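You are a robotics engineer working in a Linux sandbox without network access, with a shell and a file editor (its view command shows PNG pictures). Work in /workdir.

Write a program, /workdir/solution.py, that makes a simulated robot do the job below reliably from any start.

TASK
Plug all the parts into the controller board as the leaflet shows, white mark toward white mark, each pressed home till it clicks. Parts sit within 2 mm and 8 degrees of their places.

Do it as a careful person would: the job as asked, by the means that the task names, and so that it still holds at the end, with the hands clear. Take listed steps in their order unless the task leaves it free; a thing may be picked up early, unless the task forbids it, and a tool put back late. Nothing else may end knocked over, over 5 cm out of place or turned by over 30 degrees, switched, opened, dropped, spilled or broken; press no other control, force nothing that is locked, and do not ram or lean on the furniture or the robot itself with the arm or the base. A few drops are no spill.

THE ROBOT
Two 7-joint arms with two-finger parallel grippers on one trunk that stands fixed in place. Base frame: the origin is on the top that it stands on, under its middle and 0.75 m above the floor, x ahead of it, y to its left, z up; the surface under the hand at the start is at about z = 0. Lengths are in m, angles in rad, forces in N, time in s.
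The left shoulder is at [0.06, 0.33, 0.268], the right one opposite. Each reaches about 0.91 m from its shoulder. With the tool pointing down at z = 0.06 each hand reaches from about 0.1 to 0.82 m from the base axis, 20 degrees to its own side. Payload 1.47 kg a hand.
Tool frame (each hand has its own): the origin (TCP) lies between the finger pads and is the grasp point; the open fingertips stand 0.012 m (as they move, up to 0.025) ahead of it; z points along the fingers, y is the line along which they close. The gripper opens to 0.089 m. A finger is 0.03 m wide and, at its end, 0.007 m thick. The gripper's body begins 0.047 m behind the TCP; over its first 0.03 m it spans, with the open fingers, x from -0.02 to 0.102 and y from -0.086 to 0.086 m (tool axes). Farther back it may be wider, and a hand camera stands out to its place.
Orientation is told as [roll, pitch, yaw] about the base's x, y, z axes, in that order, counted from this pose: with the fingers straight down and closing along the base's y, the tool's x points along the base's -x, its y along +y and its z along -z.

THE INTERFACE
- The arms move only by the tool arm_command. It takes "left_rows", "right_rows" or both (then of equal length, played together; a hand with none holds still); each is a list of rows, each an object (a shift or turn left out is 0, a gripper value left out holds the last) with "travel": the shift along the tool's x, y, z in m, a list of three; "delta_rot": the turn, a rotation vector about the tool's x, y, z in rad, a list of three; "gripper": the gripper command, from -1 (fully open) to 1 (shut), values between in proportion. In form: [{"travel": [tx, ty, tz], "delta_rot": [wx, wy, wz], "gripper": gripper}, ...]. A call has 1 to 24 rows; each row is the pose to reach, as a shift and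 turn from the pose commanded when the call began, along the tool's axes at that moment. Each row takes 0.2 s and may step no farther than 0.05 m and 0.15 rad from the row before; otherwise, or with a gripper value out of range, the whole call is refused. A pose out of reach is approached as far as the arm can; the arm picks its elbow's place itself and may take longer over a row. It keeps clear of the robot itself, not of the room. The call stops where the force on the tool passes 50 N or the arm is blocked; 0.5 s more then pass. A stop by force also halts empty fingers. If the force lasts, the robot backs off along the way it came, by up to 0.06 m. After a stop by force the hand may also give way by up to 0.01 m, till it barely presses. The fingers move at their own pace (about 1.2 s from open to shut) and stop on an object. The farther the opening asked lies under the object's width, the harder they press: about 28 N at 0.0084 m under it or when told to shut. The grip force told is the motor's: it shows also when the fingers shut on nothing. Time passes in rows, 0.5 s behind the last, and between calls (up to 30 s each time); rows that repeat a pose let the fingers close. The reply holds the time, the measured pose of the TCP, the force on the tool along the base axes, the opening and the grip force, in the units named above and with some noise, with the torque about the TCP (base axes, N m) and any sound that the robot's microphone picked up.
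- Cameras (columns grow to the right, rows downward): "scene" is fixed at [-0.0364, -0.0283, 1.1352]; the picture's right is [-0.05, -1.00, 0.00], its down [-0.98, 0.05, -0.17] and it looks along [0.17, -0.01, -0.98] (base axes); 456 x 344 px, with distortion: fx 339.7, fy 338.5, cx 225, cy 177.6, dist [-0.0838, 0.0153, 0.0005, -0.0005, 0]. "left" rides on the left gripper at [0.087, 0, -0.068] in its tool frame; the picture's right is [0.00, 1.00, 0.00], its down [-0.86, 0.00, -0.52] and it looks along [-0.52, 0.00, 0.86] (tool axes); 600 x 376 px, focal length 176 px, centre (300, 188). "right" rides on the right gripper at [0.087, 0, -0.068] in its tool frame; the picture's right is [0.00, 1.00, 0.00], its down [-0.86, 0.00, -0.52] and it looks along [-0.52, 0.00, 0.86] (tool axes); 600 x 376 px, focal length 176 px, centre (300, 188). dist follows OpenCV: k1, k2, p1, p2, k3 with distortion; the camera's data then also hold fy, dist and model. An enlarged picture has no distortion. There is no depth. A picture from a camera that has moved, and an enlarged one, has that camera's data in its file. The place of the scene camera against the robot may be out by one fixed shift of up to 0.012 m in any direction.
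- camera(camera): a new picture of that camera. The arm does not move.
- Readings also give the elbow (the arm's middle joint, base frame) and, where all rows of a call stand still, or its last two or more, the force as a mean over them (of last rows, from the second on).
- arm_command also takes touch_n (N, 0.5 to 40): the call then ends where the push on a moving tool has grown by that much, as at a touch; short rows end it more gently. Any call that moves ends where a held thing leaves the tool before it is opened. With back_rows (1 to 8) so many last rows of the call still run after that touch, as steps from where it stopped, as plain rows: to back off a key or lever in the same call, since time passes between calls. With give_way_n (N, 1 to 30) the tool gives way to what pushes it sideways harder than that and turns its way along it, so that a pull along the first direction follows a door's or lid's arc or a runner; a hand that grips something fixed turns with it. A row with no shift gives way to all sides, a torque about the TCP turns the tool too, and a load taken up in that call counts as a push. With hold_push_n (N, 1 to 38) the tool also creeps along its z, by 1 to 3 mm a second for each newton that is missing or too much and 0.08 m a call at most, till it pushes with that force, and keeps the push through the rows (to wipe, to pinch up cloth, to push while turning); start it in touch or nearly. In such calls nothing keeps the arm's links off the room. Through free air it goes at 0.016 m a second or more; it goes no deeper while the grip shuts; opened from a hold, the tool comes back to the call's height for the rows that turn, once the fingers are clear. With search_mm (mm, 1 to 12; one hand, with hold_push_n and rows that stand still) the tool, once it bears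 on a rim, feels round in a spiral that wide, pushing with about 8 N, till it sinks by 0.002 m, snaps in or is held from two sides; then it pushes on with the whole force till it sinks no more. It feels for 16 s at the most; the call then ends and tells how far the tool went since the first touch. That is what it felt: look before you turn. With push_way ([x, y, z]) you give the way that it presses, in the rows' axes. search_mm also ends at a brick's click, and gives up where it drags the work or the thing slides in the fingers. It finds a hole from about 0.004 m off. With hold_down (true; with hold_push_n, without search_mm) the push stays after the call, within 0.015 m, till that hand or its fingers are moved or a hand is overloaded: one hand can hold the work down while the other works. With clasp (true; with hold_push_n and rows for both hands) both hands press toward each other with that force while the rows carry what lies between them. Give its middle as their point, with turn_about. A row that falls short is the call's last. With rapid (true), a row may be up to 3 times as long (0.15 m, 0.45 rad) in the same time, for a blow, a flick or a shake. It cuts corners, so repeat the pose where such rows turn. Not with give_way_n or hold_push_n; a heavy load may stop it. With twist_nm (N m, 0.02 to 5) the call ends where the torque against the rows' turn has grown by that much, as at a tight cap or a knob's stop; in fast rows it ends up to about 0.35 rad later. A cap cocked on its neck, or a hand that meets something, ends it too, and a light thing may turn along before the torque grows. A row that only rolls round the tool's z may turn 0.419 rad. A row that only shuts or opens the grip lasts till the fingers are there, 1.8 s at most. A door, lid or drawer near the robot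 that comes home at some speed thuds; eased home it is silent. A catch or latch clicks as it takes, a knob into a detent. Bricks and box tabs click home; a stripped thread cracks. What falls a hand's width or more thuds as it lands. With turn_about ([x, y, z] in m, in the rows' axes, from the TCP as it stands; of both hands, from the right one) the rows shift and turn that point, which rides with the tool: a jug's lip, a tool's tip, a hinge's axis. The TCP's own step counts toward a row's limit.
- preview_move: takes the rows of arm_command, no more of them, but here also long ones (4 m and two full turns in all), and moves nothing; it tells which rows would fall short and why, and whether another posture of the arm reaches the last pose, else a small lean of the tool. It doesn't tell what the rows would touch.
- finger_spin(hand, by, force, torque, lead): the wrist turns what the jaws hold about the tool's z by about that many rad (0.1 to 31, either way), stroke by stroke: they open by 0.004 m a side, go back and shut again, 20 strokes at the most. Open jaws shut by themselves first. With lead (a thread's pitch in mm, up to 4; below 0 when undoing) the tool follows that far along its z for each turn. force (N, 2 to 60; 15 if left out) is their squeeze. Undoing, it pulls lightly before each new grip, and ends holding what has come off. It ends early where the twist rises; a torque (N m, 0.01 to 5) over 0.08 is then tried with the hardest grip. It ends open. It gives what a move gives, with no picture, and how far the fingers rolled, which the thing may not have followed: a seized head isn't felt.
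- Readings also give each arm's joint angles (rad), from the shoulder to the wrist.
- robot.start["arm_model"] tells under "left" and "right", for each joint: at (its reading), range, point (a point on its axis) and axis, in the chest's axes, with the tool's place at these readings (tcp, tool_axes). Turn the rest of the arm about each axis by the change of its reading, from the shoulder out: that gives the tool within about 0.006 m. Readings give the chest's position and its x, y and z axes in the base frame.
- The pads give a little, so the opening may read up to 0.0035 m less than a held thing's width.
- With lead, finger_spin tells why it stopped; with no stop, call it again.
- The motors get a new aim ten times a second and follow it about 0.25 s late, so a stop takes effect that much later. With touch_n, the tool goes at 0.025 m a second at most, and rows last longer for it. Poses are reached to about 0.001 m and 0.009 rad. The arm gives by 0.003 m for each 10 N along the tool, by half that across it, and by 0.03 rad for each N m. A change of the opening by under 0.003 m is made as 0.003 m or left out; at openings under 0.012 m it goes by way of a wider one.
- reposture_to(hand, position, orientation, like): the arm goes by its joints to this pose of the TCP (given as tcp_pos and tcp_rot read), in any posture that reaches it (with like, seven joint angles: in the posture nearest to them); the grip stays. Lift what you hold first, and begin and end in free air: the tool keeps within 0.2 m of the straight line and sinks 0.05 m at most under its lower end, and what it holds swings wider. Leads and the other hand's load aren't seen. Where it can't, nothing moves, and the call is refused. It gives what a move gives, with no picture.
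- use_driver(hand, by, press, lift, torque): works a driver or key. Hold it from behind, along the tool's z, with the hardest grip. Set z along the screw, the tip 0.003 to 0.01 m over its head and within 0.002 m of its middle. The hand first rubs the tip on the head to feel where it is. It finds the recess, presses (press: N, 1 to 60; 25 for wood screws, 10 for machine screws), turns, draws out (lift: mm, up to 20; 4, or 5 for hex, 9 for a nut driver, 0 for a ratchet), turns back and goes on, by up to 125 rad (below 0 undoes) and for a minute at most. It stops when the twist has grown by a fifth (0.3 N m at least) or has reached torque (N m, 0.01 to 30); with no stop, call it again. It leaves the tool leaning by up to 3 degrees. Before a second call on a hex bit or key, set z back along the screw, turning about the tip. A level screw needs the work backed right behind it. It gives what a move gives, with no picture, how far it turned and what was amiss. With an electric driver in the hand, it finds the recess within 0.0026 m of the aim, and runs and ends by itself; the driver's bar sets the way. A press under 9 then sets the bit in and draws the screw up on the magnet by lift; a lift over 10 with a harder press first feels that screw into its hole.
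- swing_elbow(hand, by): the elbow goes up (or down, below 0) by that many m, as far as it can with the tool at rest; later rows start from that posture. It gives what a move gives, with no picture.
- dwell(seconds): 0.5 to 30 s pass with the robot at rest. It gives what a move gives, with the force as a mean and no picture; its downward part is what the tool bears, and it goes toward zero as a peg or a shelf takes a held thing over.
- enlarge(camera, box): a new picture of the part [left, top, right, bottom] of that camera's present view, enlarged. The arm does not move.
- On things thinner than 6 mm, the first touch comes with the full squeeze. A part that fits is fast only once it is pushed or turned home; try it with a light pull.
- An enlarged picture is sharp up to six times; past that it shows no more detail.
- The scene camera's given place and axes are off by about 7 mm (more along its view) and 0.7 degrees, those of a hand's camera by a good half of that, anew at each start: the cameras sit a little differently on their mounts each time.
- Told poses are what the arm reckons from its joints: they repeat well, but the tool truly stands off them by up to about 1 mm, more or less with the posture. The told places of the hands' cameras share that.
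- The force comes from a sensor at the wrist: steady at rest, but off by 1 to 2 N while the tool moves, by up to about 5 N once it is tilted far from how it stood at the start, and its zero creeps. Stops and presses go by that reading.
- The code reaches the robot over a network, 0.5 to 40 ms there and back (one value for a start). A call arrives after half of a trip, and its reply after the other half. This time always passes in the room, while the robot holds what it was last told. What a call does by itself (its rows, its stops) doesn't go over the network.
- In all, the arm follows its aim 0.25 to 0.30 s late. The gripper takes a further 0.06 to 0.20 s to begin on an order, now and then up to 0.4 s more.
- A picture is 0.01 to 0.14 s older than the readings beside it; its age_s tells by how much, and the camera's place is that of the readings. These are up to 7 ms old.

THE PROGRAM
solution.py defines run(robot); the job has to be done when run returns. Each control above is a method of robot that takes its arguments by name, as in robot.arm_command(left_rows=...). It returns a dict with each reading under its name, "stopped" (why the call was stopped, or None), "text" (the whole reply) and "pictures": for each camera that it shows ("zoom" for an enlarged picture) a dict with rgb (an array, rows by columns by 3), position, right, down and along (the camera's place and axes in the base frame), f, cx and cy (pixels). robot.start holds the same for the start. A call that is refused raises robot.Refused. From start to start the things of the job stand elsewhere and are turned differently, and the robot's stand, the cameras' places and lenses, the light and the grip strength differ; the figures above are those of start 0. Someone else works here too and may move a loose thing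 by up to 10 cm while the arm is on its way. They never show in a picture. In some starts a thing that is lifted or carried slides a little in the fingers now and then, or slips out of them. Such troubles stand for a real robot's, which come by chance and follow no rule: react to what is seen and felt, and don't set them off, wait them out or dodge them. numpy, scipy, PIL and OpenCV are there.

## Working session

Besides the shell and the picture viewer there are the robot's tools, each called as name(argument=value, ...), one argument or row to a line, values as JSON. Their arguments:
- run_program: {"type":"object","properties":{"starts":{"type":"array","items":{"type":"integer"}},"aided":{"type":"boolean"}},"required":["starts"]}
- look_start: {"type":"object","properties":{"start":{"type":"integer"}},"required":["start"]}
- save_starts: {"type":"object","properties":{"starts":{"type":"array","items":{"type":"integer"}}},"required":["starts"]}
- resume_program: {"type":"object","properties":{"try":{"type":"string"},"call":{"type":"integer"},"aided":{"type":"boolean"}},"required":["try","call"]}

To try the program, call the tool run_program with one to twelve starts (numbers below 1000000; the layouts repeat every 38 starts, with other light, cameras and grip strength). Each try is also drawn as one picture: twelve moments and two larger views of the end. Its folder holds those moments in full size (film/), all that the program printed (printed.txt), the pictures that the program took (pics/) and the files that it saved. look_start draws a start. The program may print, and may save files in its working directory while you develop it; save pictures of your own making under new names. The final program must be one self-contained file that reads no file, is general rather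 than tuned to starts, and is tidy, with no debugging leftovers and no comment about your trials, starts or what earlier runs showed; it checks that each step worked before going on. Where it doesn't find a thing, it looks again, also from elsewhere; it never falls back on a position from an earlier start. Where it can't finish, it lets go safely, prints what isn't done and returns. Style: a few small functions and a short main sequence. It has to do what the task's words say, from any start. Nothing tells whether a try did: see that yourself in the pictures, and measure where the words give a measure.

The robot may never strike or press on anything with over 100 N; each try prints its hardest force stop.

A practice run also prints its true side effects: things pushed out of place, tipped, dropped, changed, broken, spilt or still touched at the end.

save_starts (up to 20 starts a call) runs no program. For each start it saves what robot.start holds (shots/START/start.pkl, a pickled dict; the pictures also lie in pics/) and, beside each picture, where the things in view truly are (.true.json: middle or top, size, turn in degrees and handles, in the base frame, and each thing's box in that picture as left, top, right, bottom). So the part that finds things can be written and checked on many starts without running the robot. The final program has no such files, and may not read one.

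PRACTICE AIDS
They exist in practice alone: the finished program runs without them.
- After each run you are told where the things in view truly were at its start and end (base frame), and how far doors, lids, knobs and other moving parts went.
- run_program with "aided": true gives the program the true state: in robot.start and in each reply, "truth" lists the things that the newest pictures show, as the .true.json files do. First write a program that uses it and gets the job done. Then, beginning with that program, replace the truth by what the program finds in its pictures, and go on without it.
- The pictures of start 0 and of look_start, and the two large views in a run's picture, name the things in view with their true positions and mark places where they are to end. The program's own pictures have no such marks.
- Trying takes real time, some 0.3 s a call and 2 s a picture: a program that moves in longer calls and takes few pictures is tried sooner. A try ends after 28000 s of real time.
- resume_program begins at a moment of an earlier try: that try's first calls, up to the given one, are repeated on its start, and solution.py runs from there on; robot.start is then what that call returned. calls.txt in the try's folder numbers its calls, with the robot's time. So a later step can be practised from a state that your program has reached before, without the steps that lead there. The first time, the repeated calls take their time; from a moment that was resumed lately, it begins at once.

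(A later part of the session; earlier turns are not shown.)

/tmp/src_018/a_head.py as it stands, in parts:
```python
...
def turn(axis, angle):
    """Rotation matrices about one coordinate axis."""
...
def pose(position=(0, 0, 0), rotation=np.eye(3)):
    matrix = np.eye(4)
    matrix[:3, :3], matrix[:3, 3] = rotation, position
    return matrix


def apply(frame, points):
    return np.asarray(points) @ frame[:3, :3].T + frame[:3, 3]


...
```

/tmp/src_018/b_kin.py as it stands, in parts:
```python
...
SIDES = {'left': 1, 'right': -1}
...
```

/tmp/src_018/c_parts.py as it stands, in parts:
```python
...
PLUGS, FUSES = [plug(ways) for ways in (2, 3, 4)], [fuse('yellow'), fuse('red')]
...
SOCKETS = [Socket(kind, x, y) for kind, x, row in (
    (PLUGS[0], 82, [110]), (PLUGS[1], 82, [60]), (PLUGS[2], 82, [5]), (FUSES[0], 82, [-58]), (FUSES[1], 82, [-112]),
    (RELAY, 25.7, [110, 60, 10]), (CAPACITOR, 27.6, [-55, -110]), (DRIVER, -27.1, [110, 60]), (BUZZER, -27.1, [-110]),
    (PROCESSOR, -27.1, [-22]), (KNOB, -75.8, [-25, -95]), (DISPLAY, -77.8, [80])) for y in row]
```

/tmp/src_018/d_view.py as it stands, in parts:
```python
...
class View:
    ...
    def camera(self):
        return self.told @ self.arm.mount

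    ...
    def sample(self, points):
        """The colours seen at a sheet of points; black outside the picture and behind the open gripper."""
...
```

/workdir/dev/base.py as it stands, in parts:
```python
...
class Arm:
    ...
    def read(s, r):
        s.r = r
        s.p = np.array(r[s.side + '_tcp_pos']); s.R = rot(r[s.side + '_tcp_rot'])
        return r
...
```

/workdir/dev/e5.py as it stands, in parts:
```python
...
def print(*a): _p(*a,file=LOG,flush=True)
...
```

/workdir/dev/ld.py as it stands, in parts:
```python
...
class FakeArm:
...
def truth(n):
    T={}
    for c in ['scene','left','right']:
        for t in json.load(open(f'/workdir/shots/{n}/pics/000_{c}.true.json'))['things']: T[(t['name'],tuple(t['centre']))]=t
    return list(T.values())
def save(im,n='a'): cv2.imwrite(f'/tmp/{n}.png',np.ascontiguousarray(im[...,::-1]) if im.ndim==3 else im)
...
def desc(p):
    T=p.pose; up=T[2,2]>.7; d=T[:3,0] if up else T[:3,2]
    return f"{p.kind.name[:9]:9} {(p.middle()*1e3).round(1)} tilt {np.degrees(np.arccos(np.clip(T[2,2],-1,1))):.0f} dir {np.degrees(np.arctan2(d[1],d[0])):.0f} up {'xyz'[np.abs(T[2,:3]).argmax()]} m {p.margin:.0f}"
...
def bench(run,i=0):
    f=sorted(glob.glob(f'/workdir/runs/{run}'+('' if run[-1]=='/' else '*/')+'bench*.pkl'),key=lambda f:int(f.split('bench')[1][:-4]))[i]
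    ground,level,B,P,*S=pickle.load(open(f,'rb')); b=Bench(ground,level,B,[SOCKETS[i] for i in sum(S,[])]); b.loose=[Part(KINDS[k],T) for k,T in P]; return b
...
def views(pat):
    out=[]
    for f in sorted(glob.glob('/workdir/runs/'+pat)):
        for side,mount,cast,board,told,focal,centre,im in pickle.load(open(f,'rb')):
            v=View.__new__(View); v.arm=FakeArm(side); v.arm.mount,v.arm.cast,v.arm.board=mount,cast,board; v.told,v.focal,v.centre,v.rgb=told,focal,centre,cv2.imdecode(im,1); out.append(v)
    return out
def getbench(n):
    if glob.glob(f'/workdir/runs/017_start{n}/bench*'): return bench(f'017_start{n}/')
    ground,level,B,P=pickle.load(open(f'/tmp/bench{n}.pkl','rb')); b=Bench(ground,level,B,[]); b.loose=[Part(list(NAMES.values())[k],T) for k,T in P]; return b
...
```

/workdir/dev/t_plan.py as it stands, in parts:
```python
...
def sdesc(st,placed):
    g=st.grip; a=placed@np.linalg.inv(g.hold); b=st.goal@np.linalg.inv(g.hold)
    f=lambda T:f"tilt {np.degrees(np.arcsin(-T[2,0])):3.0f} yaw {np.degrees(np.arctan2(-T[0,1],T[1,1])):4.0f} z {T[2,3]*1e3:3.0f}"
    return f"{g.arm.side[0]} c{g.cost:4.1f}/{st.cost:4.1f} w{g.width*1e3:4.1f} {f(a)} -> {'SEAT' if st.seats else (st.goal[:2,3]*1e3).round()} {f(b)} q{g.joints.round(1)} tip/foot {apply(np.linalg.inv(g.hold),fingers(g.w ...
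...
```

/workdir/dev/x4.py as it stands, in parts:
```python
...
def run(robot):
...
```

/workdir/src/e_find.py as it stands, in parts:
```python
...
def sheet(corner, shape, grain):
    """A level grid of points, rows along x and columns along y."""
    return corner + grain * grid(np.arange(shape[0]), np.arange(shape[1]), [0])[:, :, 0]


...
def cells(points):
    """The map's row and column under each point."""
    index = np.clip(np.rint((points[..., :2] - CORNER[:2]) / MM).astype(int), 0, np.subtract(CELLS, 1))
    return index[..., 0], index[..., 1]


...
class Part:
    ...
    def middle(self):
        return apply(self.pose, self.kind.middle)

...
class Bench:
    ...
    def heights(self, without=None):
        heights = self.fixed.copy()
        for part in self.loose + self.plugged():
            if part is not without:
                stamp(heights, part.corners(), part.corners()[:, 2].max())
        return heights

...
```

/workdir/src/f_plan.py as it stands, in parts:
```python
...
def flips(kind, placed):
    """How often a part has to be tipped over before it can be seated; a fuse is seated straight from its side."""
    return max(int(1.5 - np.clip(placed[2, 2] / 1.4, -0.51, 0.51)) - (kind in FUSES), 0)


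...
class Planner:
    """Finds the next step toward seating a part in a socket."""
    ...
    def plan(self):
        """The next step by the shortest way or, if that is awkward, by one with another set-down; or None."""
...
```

```bash
cd /workdir && cat dev/ins.py; python dev/ins.py 018_start2 018_start3 | cut -c1-220
```

```text
import re, sys, glob, numpy as np
np.set_printoptions(precision=1, suppress=True)
def vec(s): return np.array([float(x) for x in s.replace(',', ' ').split()])
def parse(path):
    L = open(path).read().split('\n'); out = []; cur = None; kind = None; side=None
    for l in L:
        if 'TAKE' in l: kind = l.split('TAKE ')[1]
        m = re.search(r'SIGHT.*TRUE (.*) err \[(.*)\] yaw (\S+) tilt (\S+)', l)
        if m: err = (vec(m[2]), float(m[3]), m[4])
        m = re.search(r'^\s*(\S+) HOME \[(.*)\]', l)
        if m: cur = dict(t=float(m[1]), kind=kind, home=vec(m[2]), err=err, ev=[], res=None, press=None, pev=[]); out.append(cur); continue
        if cur is None: continue
        m = re.search(r'#(\d+) arm (\w) \[(.*?)\] F \[(.*?)\] w (\S+) (\{.*?\})?(.*)', l)
        if m:
            e = dict(n=int(m[1]), side=m[2], p=vec(m[3]), F=vec(m[4]), w=float(m[5]), o=m[6] or '', txt=m[7], t=float(l.split()[0]))
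            if cur['res'] is None: cur['ev'].append(e)
            elif cur['press'] is not None: cur['pev'].append(e)
        m = re.search(r'INSERT (\w+) (\w+)', l)
        if m: cur['res'] = m[1][0] + m[2][0]
        m = re.search(r'PRESS top (\S+)', l)
        if m: cur['press'] = float(m[1])
        if 'FILLED' in l or '!! advance' in l: cur = None
    return out
def line(c):
    s = f"{c['t']:5.0f} {c['kind'][:7]:7} {c['ev'][0]['side']} e{c['err'][0][2]:4.1f} y{c['err'][1]:4.0f}"
    for e in c['ev']:
        d = e['p'] - c['home']
        if "'touch_n': 4" in e['o'] and ' T' not in s: s += f" T{d[2]:4.1f}"
        elif 'search' in e['o']: s += f" S({d[0]:.1f},{d[1]:.1f},{d[2]:.1f})" + ('k' if 'sank' in e['txt'] else '') + ('!' if 'snap' in e['txt'] else '')
        elif 'hold_push' in e['o']: s += f" P{d[2]:.1f} F({e['F'][0]:.0f},{e['F'][1]:.0f})" + ('!' if 'snap' in e['txt'] else '')
        elif "'touch_n': 4" in e['o']: s += f" c{d[0]:.1f}" + ('*' if 'as much' in e['txt'] else '')
    s += f" {c['res']}"
    for e in c['pev']:
        if 'touch' in e['o']: s += f" | t{e['p'][2] - c['press']:.1f}"
        if 'hold_push' in e['o']: s += f" p{e['p'][2] - c['press']:.1f}" + ('!' if 'snap' in e['txt'] else '')
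    return s
if __name__ == '__main__':
    for a in sys.argv[1:]:
        for p in glob.glob(f'runs/{a}/log.txt'):
            print(p)
            for c in parse(p):
                if c['ev']: print(line(c))
runs/018_start2/log.txt
  165 2-way p l e-0.2 y   0 T 5.3 S(-7.1,-4.3,5.2)k P4.9 F(-6,6) c-4.2* c-7.6 Fs
  215 2-way p l e 0.1 y -90 T 1.7 P1.6 F(-8,10) c0.2* c-0.5* Ts | t1.1 p-0.4!
  505 3-way p r e-0.1 y -90 T 3.8 S(-0.8,-3.2,0.9)k P0.5 F(-10,-5) c-0.6* c-1.3* Ts | t1.3 p-0.2!
  594 4-way p r e 0.1 y -90 T 3.5 S(-0.6,-0.4,1.5)k P1.3 F(-10,-6) c-0.3* c-0.9 Fs
  742 4-way p r e 0.1 y -91 T 3.2 S(-0.4,-0.5,-0.5)k! Tc
  856 yellow  r e 1.1 y  90 T 6.9 S(0.9,0.6,-1.1)k! Tc
 1077 red fus r e 2.9 y  92 T 1.9 P0.4 F(-12,-5) c-1.7* c-3.5 Fs
 1200 red fus r e 2.2 y  89 T 6.1 S(-1.5,-0.3,0.1)k P0.0 F(-3,-4) c-1.6* c-1.6* Ts | t1.7 p-3.1!
 1293 relay   r e-0.6 y -91 T 1.3 P1.1 F(-8,-8) c0.0* c-0.6 Fs
 1339 relay   r e-0.7 y -91 T 3.4 S(-1.1,-0.7,0.8)k P0.7 F(-8,-7) c-0.9* c-1.1* Ts | t1.4 p0.1!
 1422 relay   r e-0.4 y -90 T 3.3 S(1.7,-2.6,0.8)k P0.5 F(-10,-7) c1.8* c0.9 Fs
 1473 relay   r e-0.4 y -91 T 1.1 P0.8 F(-9,-6) c-0.3* c-1.1* Ts | t1.5 p0.2!
 1555 relay   l e-0.2 y -91 T 0.7 P0.6 F(-6,10) c0.2* c-0.7 Fs
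 1596 relay   l e-0.6 y -91 T 3.3 S(-0.6,-0.3,1.3)k P1.3 F(-7,12) c-0.5 c-0.5 Fs
 1648 relay   l e-0.7 y -91 T 2.3 S(-3.5,3.5,2.4) P2.2 F(4,-0) c-3.2* c-3.5 Fs
 1705 relay   l e-0.4 y -91 T 0.8 P0.7 F(-6,10) c-0.1* c-0.9 Fs
 1745 relay   l e-0.3 y -90 T 0.8 P0.6 F(-8,11) c-0.5 c-0.5 Fs
 1785 relay   l e-0.1 y -90 T 2.0 S(-0.3,-0.3,2.1) P1.9 F(-3,9) c-0.4* c-1.0 Fs
 1842 relay   l e-0.2 y -90 T 3.0 S(-3.8,6.2,1.3) P1.2 F(-2,7) c-3.5* c-4.1* Ts | t1.3 p1.1
 1982 relay   r e-0.2 y -90 T 1.7 P1.6 F(-10,-5) c0.5* c-0.1 Fs
 2020 relay   r e-0.1 y -90 T 2.9 S(-1.6,-2.3,2.4) P1.5 F(-13,-1) c-1.6* c-2.3 Fs
 2076 relay   r e 0.1 y -90 T 1.7 P1.5 F(-9,-5) c0.3* c-0.1* Ts | t1.6 p0.1!
 2148 capacit r e-0.3 y -92 T 2.2 S(0.0,1.7,1.7)k P1.5 F(-10,-4) c0.3* c-0.2* Ts | t0.8 p0.5
 2297 capacit r e-0.1 y -88 T 3.6 S(-0.3,-0.1,1.5)k P1.4 F(-10,-3) c-0.1* c-0.3* Ts | t1.1 p-0.4!
 2465 capacit r e-0.1 y -89 T 2.4 S(0.5,-0.7,2.1)k P2.0 F(-10,-1) c0.9* c0.3* Ts | t1.0 p-0.4!
 2615 motor d r e-0.1 y -90 T 3.4 S(-4.6,-6.4,2.2) P2.1 F(-9,-6) c-4.6* c-4.8* Ts | t1.3 p-0.1
 2764 motor d l e-0.7 y -89 T 0.7 P-0.5 F(-5,8) c0.3 c0.4 Fs
 2804 motor d l e-0.4 y -89 T 3.1 S(-3.2,6.2,1.5) P1.4 F(3,6) c-3.2* c-3.3* Ts | t1.2 p1.0
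 2956 motor d l e-0.3 y -89 T 3.4 S(-0.3,-0.6,-0.4)k! Tc
 3034 motor d l e-0.7 y -88 T 4.1 S(-1.3,-0.4,-0.4)k! Tc
 3081 buzzer  r e-0.1 y -11 T 3.7 S(-1.4,-0.8,0.9)k P0.6 F(-7,-2) c-0.9* c-1.4* Ts | t1.0 p-0.5!
 3134 process r e-1.5 y -89 T 3.4 S(0.4,-1.7,-0.7)k P-0.7 F(-7,-7) c0.5* c0.5* Ts | t2.7 p1.3!
 3222 knob    r e 0.4 y -88 T 7.5 S(-0.4,0.4,-1.1)k! Tc
 3288 knob    l e85.4 y -11 T 0.6 P-3.0 F(-4,15)! Tc
 3320 display l e-0.3 y -89 T 0.9 P0.5 F(-3,9) c-0.8* c-1.3 Fs
 3360 display l e-0.7 y -89 T 0.9 P0.4 F(-4,10) c-0.2* c-0.9 Fs
 3400 display l e-0.1 y -89 T 0.8 P0.4 F(-3,10) c-0.5* c-1.2 Fs
 3438 display l e 0.0 y -89 T 0.9 P0.5 F(-4,9) c-0.1* c-1.1 Fs
 3478 display l e-0.2 y -89 T 0.7 P0.2 F(-5,9) c-0.1 c-0.1 Fs
 3516 display l e 0.2 y -89 T 1.1 P0.7 F(-4,10) c0.1* c-0.5* Ts | t0.9 p-0.2!
runs/018_start3/log.txt
  186 2-way p l e-0.2 y -90 T 3.7 S(0.9,-1.0,-0.4)k! Tc
  268 3-way p l e-0.6 y -90 T 0.9 P-0.4 F(-12,3)! Tc
  950 4-way p r e-0.7 y -90 T 3.7 S(2.5,-10.5,2.0) P1.8 F(-10,-11) c2.6* c2.3 Fs
 1202 yellow  r e 2.2 y  88 T 8.8 S(-1.1,-0.4,0.4)k P0.3 F(-8,-9) c-1.2* c-1.2* Ts | t1.1 p-1.8!
 1331 red fus l e 7.4 y  88 T10.9 S(-0.6,-2.7,6.2) P-0.7 F(-2,5)! Tc
 1530 relay   r e-0.3 y -92 T 0.9 P0.7 F(-7,-15) c1.1* c0.1 Fs
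 1576 relay   r e-0.9 y -92 T 1.2 P1.0 F(-8,-16) c0.1 c0.1 Fs
 1624 relay   r e 0.2 y -92 T 1.2 P1.0 F(-8,-14) c0.4* c-0.6 Fs
 1670 relay   r e 0.4 y -92 T 1.9 P1.7 F(-8,-16) c0.2 c0.2 Fs
 1717 relay   r e-0.8 y -92 T 1.0 P0.9 F(-8,-15) c0.2 c0.2 Fs
 1765 relay   r e-0.1 y -92 T 2.8 S(-1.4,-6.4,1.7) P1.5 F(-3,-10) c-0.9* c-1.3* Ts | t0.9 p-0.3
 1936 relay   l e 1.8 y -92 T 5.9 S(0.1,-1.1,3.2)k P2.9 F(-10,4) c0.5* c-0.4 Fs
 1983 relay   l e-0.7 y -92 T 3.3 S(0.2,-1.1,1.4)k P1.2 F(-10,5) c0.4* c-0.5 Fs
 2029 relay   l e-0.1 y -92 T 3.7 S(-0.7,0.2,2.3)k P2.2 F(-10,4) c-0.6* c-0.6* Ts | t1.3 p1.1
 2174 relay   l e-0.6 y -93 T 4.1 S(-0.2,-2.2,1.1)k P-0.6 F(-10,6)! Tc
 2541 relay   r e-0.3 y -93 T 1.1 P1.0 F(-7,-10) c0.0* c-0.5 Fs
 2810 relay   l e-0.2 y -93 T 1.9 P1.7 F(-8,5) c0.2* c-0.1* Ts | t1.1 p-0.1!
 2896 capacit r e 0.2 y -96 T 1.2 P1.1 F(-7,-9) c0.1* c-0.3 Fs
 2938 capacit r e-0.5 y -95 T 2.0 S(0.2,0.5,2.0)k P1.8 F(-8,-11) c0.5 c0.5 Fs
 2990 capacit r e-0.7 y -95 T 1.8 P1.7 F(-8,-9) c0.7* c-0.3 Fs
 3031 capacit r e-0.7 y -93 T 1.9 P1.7 F(-7,-10) c0.6* c-0.2 Fs
 3072 capacit r e-0.5 y -93 T 1.1 P0.9 F(-7,-8) c0.8 c0.7* Fs
 3113 capacit r e-0.6 y -95 T 0.7 P0.3 F(-8,-10) c0.4* c-0.2 Fs
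 3154 capacit r e 0.3 y -93 T 0.7 P0.4 F(-6,-9) c0.9* c0.0* Ts | t0.5 p-0.9!
 3362 capacit l e-0.2 y -93 T 3.2 S(-3.3,-1.9,1.6) P1.5 F(-7,6) c-3.0* c-3.6 Fs
 3424 capacit l e-0.4 y -93 T 1.2 P1.1 F(-6,9) c0.6* c0.3* Ts | t0.8 p-0.6!
 3502 motor d l e-1.5 y -93 T 3.0 S(-0.6,-1.5,-0.7)k! Tc
 3571 motor d l e-0.2 y -93 T 3.9 S(0.2,-2.7,-0.8)k! Tc
 3619 buzzer  l e 0.2 y -48 T 3.9 S(-2.4,-1.5,0.4)k P-0.1 F(-7,11) c-2.3* c-2.7* Ts | t0.9 p-0.8!
 3676 process l e-0.4 y -93 T 4.3 S(-1.0,-1.1,-0.3)k! Tc
 3709 knob    l e 0.3 y -94 T 6.7 S(0.1,-1.9,-0.5)k! Tc
 3749 knob    l e85.4 y -45 T 9.6 S(-2.5,-1.7,-0.6)k! Tc
 3841 display r e-0.5 y -93 T 0.7 P-0.6 F(-6,-14)! Tc
 4103 4-way p r e 0.4 y -93 T 3.0 S(-2.4,-5.9,0.5) P0.4 F(-4,-8) c-2.3* c-2.9* Ts | t0.8 p0.0
 4261 4-way p r e 0.1 y -95 T 3.7 S(-1.0,-0.4,1.1)k P-0.6 F(-7,-11)! Tc
 4478 relay   l e 1.6 y -94 T 5.6 S(0.8,-1.6,0.8)k! Tc
```

```bash
cd /workdir && ls; ls dev; ls /tmp/*.png | head -50; cat dev/t_plan.py; cat dev/t_seek.py
```

```text
dev
lg.sh
mk.sh
pics
runs
shots
solution.py
src
st.py
start0
tl.py
ba.py
ba2.py
base.py
col.py
dims.py
e1.py
e2.py
e3.py
e4.py
e5.py
ed.py
epi.py
hooks.py
ins.py
k1.py
kin.py
ld.py
mont.py
s1.py
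sock.py
sock2.py
t_near.py
t_plan.py
t_seek.py
x1.py
x2.py
x3.py
x4.py
/tmp/a.png
/tmp/all0.png
/tmp/all1.png
/tmp/b.png
/tmp/c.png
/tmp/h0.png
/tmp/h1.png
/tmp/h2.png
/tmp/h3.png
/tmp/s0.png
/tmp/s1.png
/tmp/s10.png
/tmp/s19.png
/tmp/s2.png
/tmp/s28.png
/tmp/s3.png
exec(open('dev/ld.py').read())
def sdesc(st,placed):
    g=st.grip; a=placed@np.linalg.inv(g.hold); b=st.goal@np.linalg.inv(g.hold)
    f=lambda T:f"tilt {np.degrees(np.arcsin(-T[2,0])):3.0f} yaw {np.degrees(np.arctan2(-T[0,1],T[1,1])):4.0f} z {T[2,3]*1e3:3.0f}"
    return f"{g.arm.side[0]} c{g.cost:4.1f}/{st.cost:4.1f} w{g.width*1e3:4.1f} {f(a)} -> {'SEAT' if st.seats else (st.goal[:2,3]*1e3).round()} {f(b)} q{g.joints.round(1)} tip/foot {apply(np.linalg.inv(g.hold),fingers(g.width))[:,2].min()*1e3:.1f}"
if __name__=='__main__':
  for n in map(int,sys.argv[1:]):
    ground,level,B,P=pickle.load(open(f'/tmp/bench{n}.pkl','rb')); b=Bench(ground,level,B,[]); b.loose=[Part(list(NAMES.values())[k],T) for k,T in P]
    A=[FakeArm(s) for s in SIDES]
    for a in A: a.board=B
    print('START',n,B[:2,3])
    for so in SOCKETS:
        p=min((p for p in b.loose if p.kind is so.kind),key=lambda p:flips(p.kind,p.pose))
        for _ in range(5):
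            t=time.time(); st=Planner(b,A,p,so,[]).plan()
            print(f"{p.kind.name[:8]:8} {(p.middle()[:2]*1e3).round()} {time.time()-t:.1f}s",st and sdesc(st,p.pose),flush=True)
            if st is None or st.seats: break
            p.pose=st.goal
        b.loose.remove(p); b.seated.append(so)
exec(open('dev/ld.py').read())
for n in map(int,sys.argv[1:]):
    A,V=cal(n); B=A['right'].board
    for a in A.values(): a.cast=white_balance([v for v in V if v.arm is a][0],B)
    t=time.time(); b=Bench(*map_ground(V,B),B,[]); b.seek(V,V,B); print('START',n,round(time.time()-t),len(b.loose))
    T=[t for t in truth(n) if t['name'] in NAMES]
    for p in b.loose:
        t=min(T,key=lambda t:np.linalg.norm(t['centre']-p.middle())); e=(p.middle()-t['centre'])*1e3
        bad=NAMES[t['name']] is not p.kind or np.linalg.norm(e)>3
        if bad: print(' ',desc(p),'|',(e.round(1),t['yaw'],t['tilt']) if np.linalg.norm(e)<20 else '')
    pickle.dump((b.ground,b.level,b.board,[(list(NAMES.values()).index(p.kind),p.pose) for p in b.loose]),open(f'/tmp/bench{n}.pkl','wb'))
```

```bash
cd /workdir && cat > /tmp/f.py <<'E'
exec(open('dev/ld.py').read())
for n in range(38):
    T=truth(n)
    B=[t for t in T if 'board' in t['name']]
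    b=B[0] if B else None
    s=f'{n:2}'
    if b: Bp=pose(b['centre'],turn(2,np.radians(b['yaw']+90))); s+=f" B{np.array(b['centre'][:2])*1e3}"
    for t in T:
        if 'fuse' in t['name']:
            s+=f" | {t['name'][:3]} {(np.array(t['centre'])*1e3).round()} rel {(apply(np.linalg.inv(Bp),t['centre'])[:2]*1e3).round() if b else ''} y{t['yaw']:.0f} t{t['tilt']}"
    print(s)
print({t['name'] for n in range(38) for t in truth(n)})
E
timeout 100 python /tmp/f.py
```

```text
 0 | yel [ 496. -115.    5.] rel  y-171 t88 | red [ 203. -413.    9.] rel  y-24 t106
 1 | yel [ 443. -163.   10.] rel  y164 t88 | red [ 172. -313.    5.] rel  y92 t88
 2 | yel [ 330. -395.   21.] rel  y-90 t0 | red [ 217. -562.   10.] rel  y-119 t88
 3 | yel [ 442. -114.   10.] rel  y102 t88 | red [  98. -191.    5.] rel  y-137 t88
 4 | yel [ 442. -104.   10.] rel  y20 t88 | red [ 176. -180.    5.] rel  y-25 t88
 5 | yel [496. 131.   5.] rel  y-120 t88 | red [  73. -135.    5.] rel  y115 t88
 6 | yel [330.   5.  21.] rel  y-90 t0 | red [112. -91.   5.] rel  y102 t88
 7 | yel [ 461. -338.   21.] rel  y91 t0 | red [ 166. -484.    5.] rel  y56 t88
 8 | yel [412.   7.  10.] rel  y30 t88 | red [ 138. -175.    5.] rel  y-53 t88
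 9 | yel [ 296. -100.   10.] rel  y108 t88 | red [ 144. -200.    5.] rel  y146 t88
10 | yel [298.  -7.  10.] rel  y-156 t88 | red [ 137. -182.    5.] rel  y46 t88
11 | yel [435. -13.   9.] rel  y79 t103 | red [ 124. -233.    9.] rel  y-35 t105
12 | yel [401.  37.  10.] rel  y50 t88 | red [250. -62.  10.] rel  y-49 t88
13 | yel [330.   5.  21.] rel  y-90 t0 | red [134. -62.   5.] rel  y-163 t88
14 | yel [ 438. -189.   10.] rel  y78 t88 | red [ 215. -329.   10.] rel  y136 t88
15 | yel [486.  18.   5.] rel  y170 t88 | red [ 217. -380.   11.] rel  y-152 t93
16 B[330. -80.] | yel [ 480. -291.    9.] rel [ 150. -211.] y87 t105
17 | yel [444. -23.   5.] rel  y-152 t88 | red [ 187. -430.   11.] rel  y147 t93
18 | yel [330. -95.  21.] rel  y-90 t0 | red [ 174. -278.    9.] rel  y-30 t104
19 | yel [ 437. -135.    7.] rel  y95 t96
20 | yel [494. -17.   5.] rel  y-48 t88
21 | yel [488. -12.   5.] rel  y76 t88 | red [ 174. -171.    5.] rel  y89 t88
22 | yel [ 483. -113.    9.] rel  y69 t105 | red [ 172. -310.    5.] rel  y90 t88
23 | yel [332. -56.  10.] rel  y-24 t88 | red [ 204. -313.    9.] rel  y-4 t103
24 | yel [ 491. -259.    5.] rel  y128 t88 | red [  98. -550.    5.] rel  y66 t88
25 | yel [438. 113.  21.] rel  y104 t0 | red [ 205. -206.   10.] rel  y157 t88
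26 | yel [490. -66.   5.] rel  y-84 t88 | red [ 216. -348.   10.] rel  y114 t88
27 B[330. 220.] | yel [309.  26.  10.] rel [ -21. -194.] y-97 t88
28 | yel [ 495. -297.    5.] rel  y95 t88 | red [ 206. -522.   11.] rel  y68 t93
29 | yel [302.  44.  10.] rel  y-12 t88 | red [ 103. -120.    5.] rel  y-152 t88
30 | yel [ 488. -220.    9.] rel  y122 t103 | red [ 218. -580.   10.] rel  y88 t88
31 | yel [442. -82.  10.] rel  y-25 t88 | red [ 174. -298.    5.] rel  y-177 t88
32 | yel [288. -84.  10.] rel  y158 t88 | red [ 183. -310.    9.] rel  y-88 t102
33 | yel [432.  44.   9.] rel  y80 t104 | red [  45. -189.    5.] rel  y-69 t88
34 | yel [ 359. -294.   10.] rel  y92 t88 | red [ 212. -438.   10.] rel  y-172 t88
35 | yel [279.  25.  10.] rel  y119 t88
36 | yel [ 445. -198.    5.] rel  y-89 t88 | red [ 185. -253.   10.] rel  y-176 t88
37 | yel [494. 184.   5.] rel  y-101 t88 | red [ 179. -154.    9.] rel  y-99 t105
{'display module', 'smoothing capacitor', 'plug-in buzzer', 'three-way terminal plug', 'processor module', 'orange pointer knob', 'red plug-in fuse', 'two-way terminal plug', 'plug-in relay', 'four-way terminal plug', 'controller board', 'controller leaflet', 'yellow plug-in fuse', 'motor driver module'}
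```

```bash
cd /workdir; ls pics | head -30; ls runs
```

```text
002_start1
004_start0
005_start0
006_start0
007_start0
008_start0
008_start38
009_start0
010_start19
010_start7
011_start1
011_start10
011_start19
011_start28
011_start30
011_start7
012_start1
013_start1
014_start1
015_start1
016_start0
017_start11
017_start14
017_start16
017_start17
017_start20
017_start21
017_start22
017_start23
017_start25
017_start31
017_start37
017_start4
018_start0
018_start14
018_start16
018_start2
018_start21
018_start3
018_start5
018_start7
019_start2
019_start3
```

View /workdir/start0/pics/000_left.png

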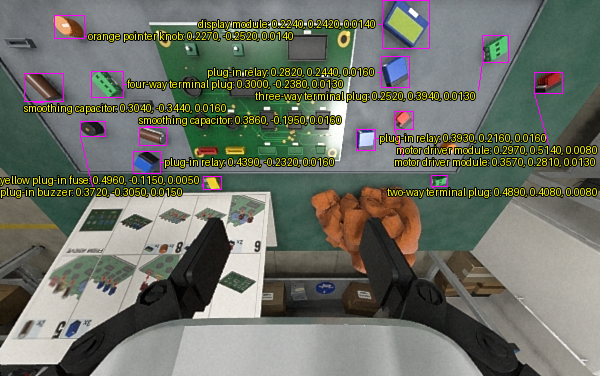

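```bash
cd /workdir && cat dev/t_near.py; cat > dev/t_all.py <<'E'
exec(open('dev/ld.py').read())
exec(open('dev/t_plan.py').read().split("\n",1)[1].split("if __name__")[0])
def gb(n):
    if glob.glob(f'/workdir/runs/018_start{n}/bench*') and not glob.glob(f'/workdir/runs/017_start{n}/bench*'): return bench(f'018_start{n}/')
    return getbench(n)
if __name__=='__main__':
  for n in map(int,sys.argv[1:]):
    b=gb(n); A=[FakeArm(s) for s in SIDES]; print('START',n,b.board[:2,3]*1e3,len(b.loose)); T0=time.time(); N=0
    for so in SOCKETS:
        ps=[p for p in b.loose if p.kind is so.kind]
        if not ps: print('  no',so.kind.name); continue
        p=min(ps,key=lambda p:flips(p.kind,p.pose))
        for _ in range(5):
            t=time.time(); st=Planner(b,A,p,so,[]).plan(); N+=1
            print(f"  {desc(p)[:-4]} {time.time()-t:.1f}s",st and sdesc(st,p.pose),flush=True)
            if st is None or st.seats: break
            p.pose=st.goal
        b.loose.remove(p); b.seated.append(so)
    print('TOTAL',n,N,round(time.time()-T0),flush=True)
E
mkdir -p /tmp/pl; (timeout 3000 python dev/t_all.py 11 17 23 20 30 2 > /tmp/pl/a.txt 2>&1 &) ; sleep 240; cat /tmp/pl/a.txt | sed 's/  */ /g; s/q\[[^]]*\]//' | cut -c1-170
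```

```text
exec(open('dev/t_plan.py').read().split("if __name__")[0])
for n in map(int,sys.argv[1:]):
    b=getbench(n); A=[FakeArm(s) for s in SIDES]
    for a in A: a.joints=np.array([.5,0,0,2,0,1.2,0.])
    # current keep-outs
    for middle,radius,height in ROBOT_FEET: stamp(b.ground,middle+radius*turn(2,np.arange(24)*np.pi/12)[:,:2,0],height)
    b.place(b.board)
    for so in SOCKETS:
        P=[p for p in b.loose if p.kind is so.kind]
        if not P: continue
        dist=lambda p:min(np.hypot(p.middle()[0]-.06,abs(p.middle()[1])-.33),np.hypot(p.middle()[0]+.03,p.middle()[1]))
        p=max(P,key=dist)
        if dist(p)<.15 or p.middle()[0]>.47:
            t=time.time(); st=Planner(b,A,p,so,[]).plan()
            print(f"{n} {p.kind.name[:8]:8} {(p.middle()[:2]*1e3).round()} d{dist(p)*1e3:.0f} {time.time()-t:.0f}s",st and sdesc(st,p.pose)[:-15],flush=True)
        b.loose.remove(p); b.seated.append(so)
START 11 [279.56 20.19] 16
 2-way plu [403.7 323.3 12.4] tilt 89 dir -102 up x 4.2s l c 2.8/ 7.3 w16.0 tilt -51 yaw -102 z 38 -> [480. 420.] tilt 38 yaw -162 z 32  tip/foot 2.7
 2-way plu [480. 420. 11.9] tilt 0 dir 18 up z 0.6s l c 0.5/ 0.7 w15.0 tilt 0 yaw -72 z 32 -> SEAT tilt -0 yaw -90 z 53  tip/foot 6.5
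 3-way plu [290.8 340. 12.5] tilt 90 dir 143 up x 11.5s l c 0.5/12.5 w23.6 tilt 30 yaw 143 z 36 -> [351. 315.] tilt 30 yaw -157 z 36  tip/foot -33.7
 3-way plu [340. 310. 12.5] tilt 90 dir -157 up x 3.6s r c 1.9/ 8.4 w23.6 tilt 30 yaw 23 z 36 -> [ 290. -300.] tilt -60 yaw -37 z 32  tip/foot 1.9
 3-way plu [ 290. -300. 16.8] tilt 0 dir -37 up z 1.0s l c 1.3/ 1.2 w23.6 tilt -0 yaw -37 z 34 -> SEAT tilt -0 yaw 0 z 50  tip/foot 4.0
 4-way plu [ 377.6 -342.7 12.5] tilt 90 dir -173 up x 2.5s r c 5.0/10.0 w31.2 tilt 30 yaw 7 z 36 -> [ 480. -410.] tilt -60 yaw -53 z 27  tip/foot 1.9
 4-way plu [ 480. -410. 11.8] tilt 0 dir -53 up z 0.6s r c 0.5/ 0.4 w31.2 tilt -0 yaw -53 z 29 -> SEAT tilt -0 yaw 0 z 50  tip/foot 4.0
 yellow fu [435.2 -12.2 4.3] tilt 87 dir -14 up x 22.8s r c 4.1/15.2 w29.5 tilt 3 yaw -14 z 28 -> [ 535. -436.] tilt 0 yaw -164 z 28  tip/foot 9.4
 yellow fu [ 520. -440. 5.] tilt 90 dir -164 up x 10.7s r c 4.1/ 8.5 w27.5 tilt -60 yaw -164 z 27 -> SEAT tilt 30 yaw 0 z 46  tip/foot -4.1
 red fuse [ 122.1 -232.9 5. ] tilt 101 dir -123 up x 0.7s None
 relay [ 437.1 -279.6 11. ] tilt 90 dir 86 up y 7.4s r c 0.9/11.7 w33.5 tilt 0 yaw -4 z 27 -> [ 447. -461.] tilt 0 yaw 86 z 27  tip/foot -42.0
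 relay [ 430. -460. 11.] tilt 90 dir 176 up y 4.0s r c 2.9/ 8.3 w28.0 tilt 30 yaw -4 z 31 -> [ 500. -420.] tilt -60 yaw -64 z 29  tip/foot 3.8
 relay [ 500. -420. 16.7] tilt 0 dir 26 up z 0.6s r c 0.6/ 0.7 w22.0 tilt 0 yaw 26 z 29 -> SEAT tilt 0 yaw 0 z 50  tip/foot 4.0
 relay [281.4 254.9 16. ] tilt 90 dir 157 up y 10.3s r c 0.9/10.1 w33.5 tilt -0 yaw -113 z 32 -> [257. 255.] tilt 0 yaw -23 z 32  tip/foot -42.0
 relay [250. 240. 16.] tilt 90 dir -113 up y 3.8s l c 1.8/ 6.2 w28.0 tilt -52 yaw -113 z 34 -> [250. 240.] tilt 38 yaw -173 z 35  tip/foot 1.5
 relay [250. 240. 21.7] tilt 0 dir -83 up z 0.9s r c 1.0/ 0.9 w22.0 tilt 0 yaw -83 z 34 -> SEAT tilt 0 yaw 0 z 50  tip/foot 4.0
 relay [319.9 208.9 16. ] tilt 90 dir -19 up y 3.1s l c 2.4/ 7.8 w28.0 tilt 37 yaw 161 z 43 -> [300. 240.] tilt -53 yaw 41 z 34  tip/foot 1.8
 relay [300. 240. 21.7] tilt 0 dir 131 up z 0.9s r c 1.1/ 1.2 w22.0 tilt 0 yaw 131 z 34 -> SEAT tilt 0 yaw 0 z 50  tip/foot 4.0
 capacitor [ 333. -185.1 15.9] tilt 90 dir -139 up x 3.6s l c 2.3/ 8.1 w21.8 tilt 30 yaw 41 z 36 -> [260. 240.] tilt -60 yaw 41 z 32  tip/foot 1.5
 capacitor [260. 240. 22.5] tilt 0 dir 41 up z 2.0s r c 1.0/ 0.9 w21.8 tilt -0 yaw 41 z 34 -> SEAT tilt 0 yaw 0 z 50  tip/foot 4.0
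 capacitor [ 213.4 -282.3 15.9] tilt 90 dir -115 up x 9.3s l c 0.8/11.8 w21.8 tilt -15 yaw 65 z 35 -> [ 357. -188.] tilt -15 yaw 5 z 35  tip/foot -18.5
 capacitor [ 340. -190. 15.9] tilt 90 dir -175 up x 4.3s l c 2.3/ 7.5 w21.8 tilt 37 yaw 5 z 36 -> [ 210. -220.] tilt -53 yaw 5 z 35  tip/foot 2.5
 capacitor [ 210. -220. 22.5] tilt 0 dir 5 up z 1.9s l c 0.8/ 0.7 w21.8 tilt 0 yaw 35 z 34 -> SEAT tilt 0 yaw 30 z 50  tip/foot 4.0
 motor dri [216.5 353.3 13.4] tilt 94 dir -129 up y 21.2s r c 1.6/16.4 w22.6 tilt -15 yaw -39 z 36 -> [324. 299.] tilt -15 yaw -159 z 36  tip/foot -42.0
 motor dri [320. 310. 13.5] tilt 90 dir 111 up y 3.6s l c 5.5/10.5 w16.0 tilt -52 yaw 111 z 34 -> [300. 240.] tilt 38 yaw 171 z 42  tip/foot 8.0
 motor dri [300. 240. 16.3] tilt 0 dir 81 up z 0.9s r c 1.3/ 1.4 w17.0 tilt 0 yaw 81 z 34 -> SEAT tilt -0 yaw 0 z 50  tip/foot 4.0
 motor dri [257.2 422.1 13.4] tilt 94 dir -20 up y 3.5s l c 3.9/ 9.2 w16.0 tilt 41 yaw 160 z 39 -> [300. 250.] tilt -53 yaw 40 z 37  tip/foot 4.7
 motor dri [300. 250. 16.3] tilt 0 dir 130 up z 0.9s r c 1.0/ 1.0 w17.0 tilt 0 yaw 130 z 37 -> SEAT tilt 0 yaw 0 z 53  tip/foot 6.5
 buzzer [ 349.3 -257.2 14.5] tilt 0 dir 4 up z 8.1s l c 2.8/ 2.8 w24.7 tilt -0 yaw 94 z 34 -> SEAT tilt -0 yaw 0 z 50  tip/foot 4.0
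 processor [103.6 59.9 7.2] tilt 0 dir 13 up z 2.7s r c 1.0/ 6.3 w53.0 tilt 20 yaw -167 z 30 -> [ 340. -240.] tilt 20 yaw -167 z 35  tip/foot 4.0
 processor [ 340. -240. 12.2] tilt 0 dir 13 up z 0.9s l c 1.1/ 1.0 w53.0 tilt -0 yaw 13 z 31 -> SEAT tilt -0 yaw 0 z 47  tip/foot 4.0
 knob [318.3 385. 14. ] tilt 0 dir 103 up z 1.7s l c 3.1/ 5.3 w20.7 tilt 20 yaw 163 z 43 -> SEAT tilt 20 yaw 60 z 64  tip/foot 9.0
 knob [ 169.3 -292.1 14. ] tilt 0 dir -20 up z 4.3s l c 3.3/11.7 w20.7 tilt 20 yaw -170 z 38 -> [ 210. -220.] tilt 20 yaw -170 z 38  tip/foot 4.0
 knob [ 210. -220. 14.] tilt 0 dir -20 up z 1.6s l c 4.2/ 4.2 w20.7 tilt -0 yaw 40 z 42 -> SEAT tilt -0 yaw 60 z 63  tip/foot 11.5
 no display
TOTAL 11 34 160
START 17 [281.09 -30.25] 17
 2-way plu [427.8 248. 7.5] tilt 90 dir -90 up x 7.0s l c 2.3/11.4 w23.7 tilt 0 yaw 0 z 27 -> [532. 430.] tilt -0 yaw -90 z 27  tip/foot -42.0
 2-way plu [520. 430. 7.5] tilt 90 dir -180 up x 3.5s l c 2.1/ 6.9 w16.0 tilt 30 yaw 0 z 31 -> [500. 370.] tilt -60 yaw 60 z 27  tip/foot 1.9
 2-way plu [500. 370. 11.9] tilt 0 dir 60 up z 0.5s l c 0.5/ 0.3 w16.0 tilt 0 yaw 60 z 29 -> SEAT tilt -0 yaw -0 z 50  tip/foot 4.0
 3-way plu [ 56.9 228.5 7.5] tilt 90 dir -33 up x 0.8s None
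 4-way plu [ 344.4 -309.2 12.5] tilt 90 dir 105 up x 3.4s r c 2.2/ 7.2 w31.2 tilt 30 yaw -75 z 36 -> [ 470. -490.] tilt -60 yaw -75 z 27  tip/foot 1.9
 4-way plu [ 470. -490. 11.8] tilt 0 dir -75 up z 0.7s r c 0.5/ 0.4 w31.2 tilt 0 yaw -75 z 29 -> SEAT tilt -0 yaw -0 z 50  tip/foot 4.0
 yellow fu [443.1 -21.9 4.3] tilt 87 dir 118 up x 0.6s None
```

```bash
cd /workdir; pgrep -af t_all; sed -n '/START 17/,$p' /tmp/pl/a.txt | grep -E "START|None|TOTAL|fuse" | sed 's/  */ /g; s/q\[[^]]*\]//' | cut -c1-170
```

```text
6820 timeout 3000 python dev/t_all.py 11 17 23 20 30 2
START 17 [281.09 -30.25] 17
 3-way plu [ 56.9 228.5 7.5] tilt 90 dir -33 up x 0.8s None
 yellow fu [443.1 -21.9 4.3] tilt 87 dir 118 up x 0.6s None
 red fuse [ 186.8 -430.2 9.1] tilt 95 dir 56 up x 75.5s r c 5.9/22.7 w27.5 tilt -55 yaw -125 z 34 -> [ 435. -561.] tilt -60 yaw -4 z 30  tip/foot -44.9
 red fuse [ 420. -560. 5.] tilt 90 dir 176 up x 10.9s r c 4.4/11.1 w27.5 tilt -60 yaw 176 z 27 -> SEAT tilt 30 yaw -0 z 46  tip/foot -4.1
TOTAL 17 27 161
START 23 [330.17 120.05] 17
 red fuse [ 203. -313.7 4.3] tilt 95 dir -92 up x 0.7s None
TOTAL 23 31 121
START 20 [329.11 19.83] 17
 yellow fu [492.7 -17.2 4.3] tilt 87 dir -137 up x 0.8s None
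 red fuse [ 205.4 -352.3 9.2] tilt 95 dir -8 up x 21.6s r c 3.9/15.9 w27.5 tilt -35 yaw -8 z 37 -> [ 452. -455.] tilt -30 yaw -98 z 33  tip/foot -7.1
 red fuse [ 450. -470. 5.] tilt 90 dir -98 up x 1.1s r c 2.0/ 7.0 w27.5 tilt -60 yaw -98 z 27 -> SEAT tilt 30 yaw 0 z 46  tip/foot -4.1
```

```bash
cd /workdir && cat > /tmp/c.py <<'E'
exec(open('dev/t_all.py').read().split("if __name__=='__main__':\n  for n in map(int,sys.argv[1:]):\n    b=gb")[0])
def survey(n):
    for pat in (f'017_start{n}/survey*',f'018_start{n}/survey*'):
        f=sorted(glob.glob('/workdir/runs/'+pat),key=lambda f:int(f.split('survey')[1][:-4]))
        if f: return views(f[0].split('runs/')[1])
    return cal(n)[1]
rows=[]
for n,name in ((11,'red fuse'),(17,'3-way plug'),(17,'yellow fuse'),(23,'red fuse'),(20,'yellow fuse'),(30,'processor'),(2,'3-way plug')):
    b=gb(n); p=[p for p in b.loose if p.kind.name==name][0]; m=p.middle(); V=survey(n)
    S=sheet(m-(.08,.08,0),(320,320),.0005)
    V=sorted([v for v in V if v.sample(sheet(m,(2,2),.001)).any()],key=lambda v:np.linalg.norm(v.camera()[:3,3]-m))
    H=b.heights()[cells(S)]; im=cv2.applyColorMap(np.uint8(np.clip(H/.04,0,1)*255),cv2.COLORMAP_JET)[...,::-1]
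    a=V[0].sample(S)[::-1,::-1].copy(); cv2.putText(a,f'{n} {name}',(3,15),0,.5,(255,255,0),1)
    rows.append(np.vstack([a,im[::-1,::-1]])); print(n,desc(p))
rows.append(rows[0]*0)
save(np.vstack([np.hstack(rows[:4]),np.hstack(rows[4:])]))
E
timeout 200 python /tmp/c.py
```

```text
11 red fuse  [ 122.1 -232.9    5. ] tilt 101 dir -123 up x m 0
17 3-way plu [ 56.9 228.5   7.5] tilt 90 dir -33 up x m 0
17 yellow fu [443.1 -21.9   4.3] tilt 87 dir 118 up x m 0
23 red fuse  [ 203.  -313.7    4.3] tilt 95 dir -92 up x m 0
20 yellow fu [492.7 -17.2   4.3] tilt 87 dir -137 up x m 0
30 processor [ 164.1 -297.3    7.2] tilt 0 dir 166 up z m 0
2 3-way plu [ 52.9 105.9   7.5] tilt 90 dir -111 up x m 0
```

View /tmp/a.png

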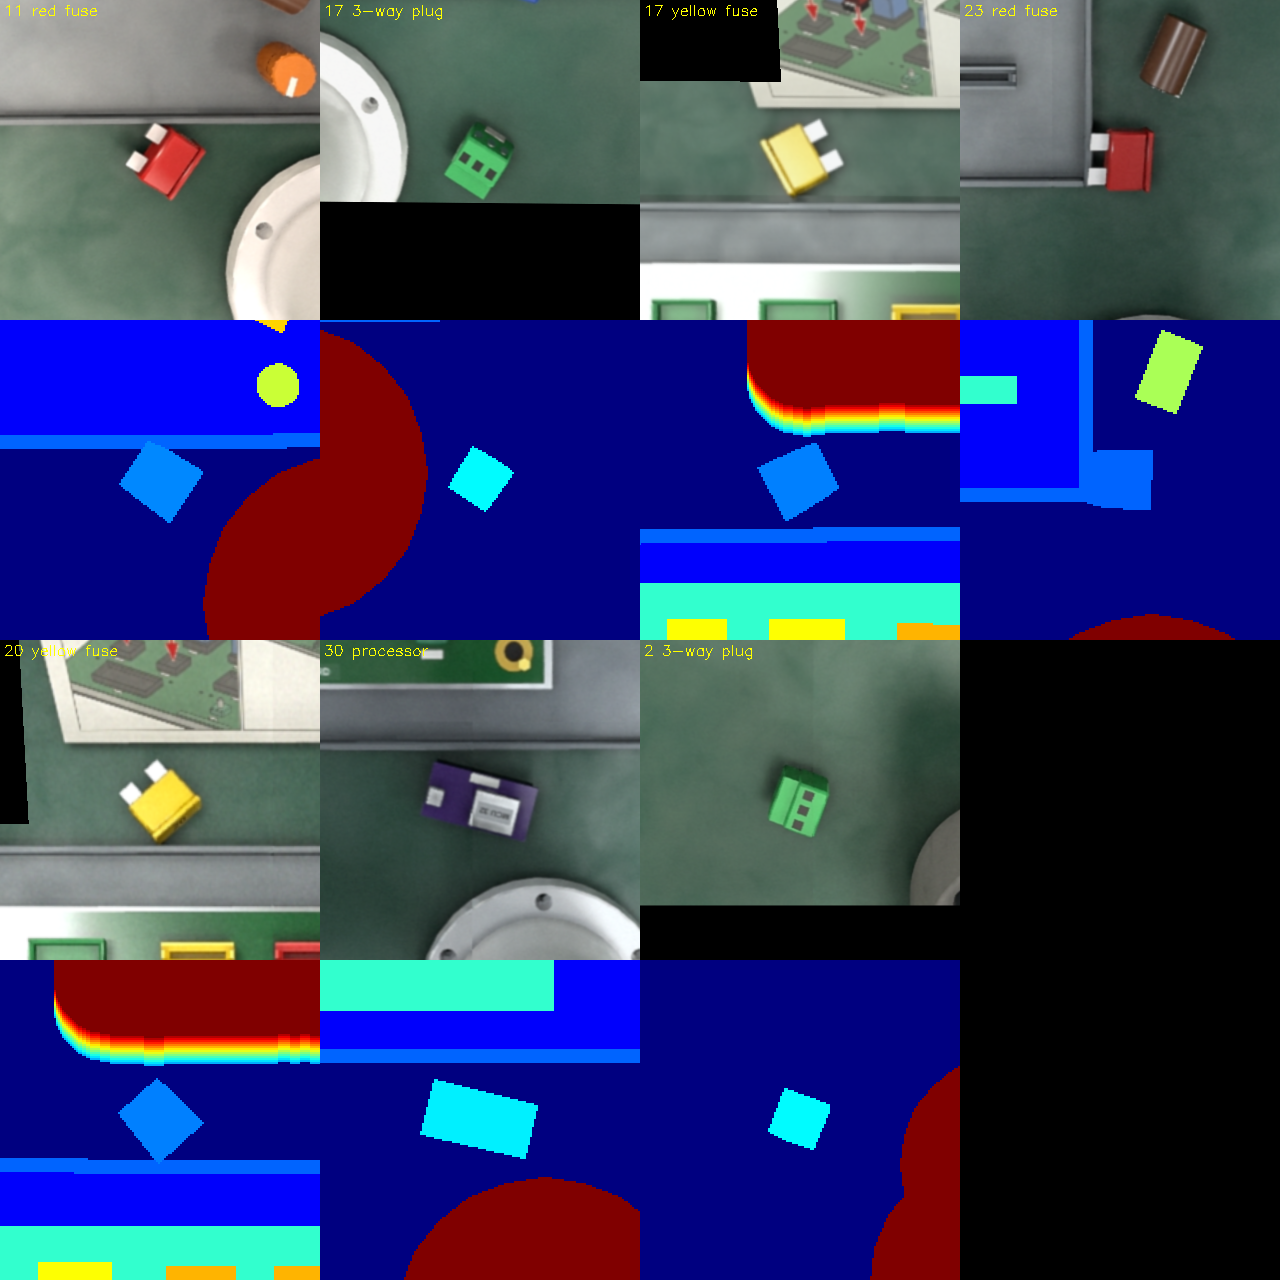

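```bash
cd /workdir && cp -r src /tmp/src_019 && cat /tmp/pl/a.txt | grep -E "START|None|TOTAL" | cut -c1-100; cat > /tmp/p.py <<'E'
exec(open('dev/t_all.py').read().split("if __name__=='__main__':\n  for n in map(int,sys.argv[1:]):\n    b=gb")[0])
import cProfile,pstats
b=gb(11); A=[FakeArm(s) for s in SIDES]
p=[p for p in b.loose if p.kind is FUSES[0]][0]
cProfile.run("Planner(b,A,p,SOCKETS[3],[]).plan()",'/tmp/prof')
pstats.Stats('/tmp/prof').sort_stats('cumtime').print_stats(22)
E
timeout 200 python /tmp/p.py | cut -c1-130 | tail -28
```

```text
START 11 [279.56  20.19] 16
  red fuse  [ 122.1 -232.9    5. ] tilt 101 dir -123 up x 0.7s None
TOTAL 11 34 160
START 17 [281.09 -30.25] 17
  3-way plu [ 56.9 228.5   7.5] tilt 90 dir -33 up x 0.8s None
  yellow fu [443.1 -21.9   4.3] tilt 87 dir 118 up x 0.6s None
TOTAL 17 27 161
START 23 [330.17 120.05] 17
  red fuse  [ 203.  -313.7    4.3] tilt 95 dir -92 up x 0.7s None
TOTAL 23 31 121
START 20 [329.11  19.83] 17
  yellow fu [492.7 -17.2   4.3] tilt 87 dir -137 up x 0.8s None
TOTAL 20 29 87
START 30 [ 329.32 -179.23] 17
   Ordered by: cumulative time
   List reduced from 203 to 22 due to restriction <22>

   ncalls  tottime  percall  cumtime  percall filename:lineno(function)
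        1    0.000    0.000   24.876   24.876 {built-in method builtins.exec}
        1    0.001    0.001   24.876   24.876 <string>:1(<module>)
        1    0.000    0.000   24.613   24.613 /workdir/src/f_plan.py:232(plan)
     19/2    0.003    0.000   24.612   12.306 /workdir/src/f_plan.py:217(first_step)
 57416/19    0.046    0.000   24.606    1.295 {built-in method builtins.sorted}
     3346    0.007    0.000   24.603    0.007 /workdir/src/f_plan.py:221(<genexpr>)
    10475    0.109    0.000   16.634    0.002 /workdir/src/f_plan.py:126(effort)
    20950    0.129    0.000   15.233    0.001 /workdir/src/f_plan.py:68(postures)
       19    0.137    0.007   14.614    0.769 /workdir/src/f_plan.py:153(grips)
      247    0.082    0.000   14.269    0.058 /workdir/src/f_plan.py:170(seatings)
     4355    0.084    0.000   10.327    0.002 /workdir/src/f_plan.py:197(set_downs)
    20950    3.528    0.000    8.879    0.000 /workdir/src/b_kin.py:24(inverse)
    20950    0.365    0.000    6.225    0.000 /workdir/src/f_plan.py:62(forearm_clear)
    21959    0.078    0.000    4.656    0.000 /workdir/src/f_plan.py:57(gaps)
    86827    1.254    0.000    4.599    0.000 /workdir/src/f_plan.py:53(above)
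     4614    0.411    0.000    4.482    0.001 /workdir/src/f_plan.py:135(placings)
   263686    2.965    0.000    3.180    0.000 /workdir/src/a_head.py:23(turn)
    86852    1.627    0.000    3.119    0.000 /workdir/src/e_find.py:161(cells)
    20950    1.100    0.000    2.835    0.000 /workdir/src/b_kin.py:13(forward)
   342796    1.394    0.000    1.394    0.000 {method 'reduce' of 'numpy.ufunc' objects}
```

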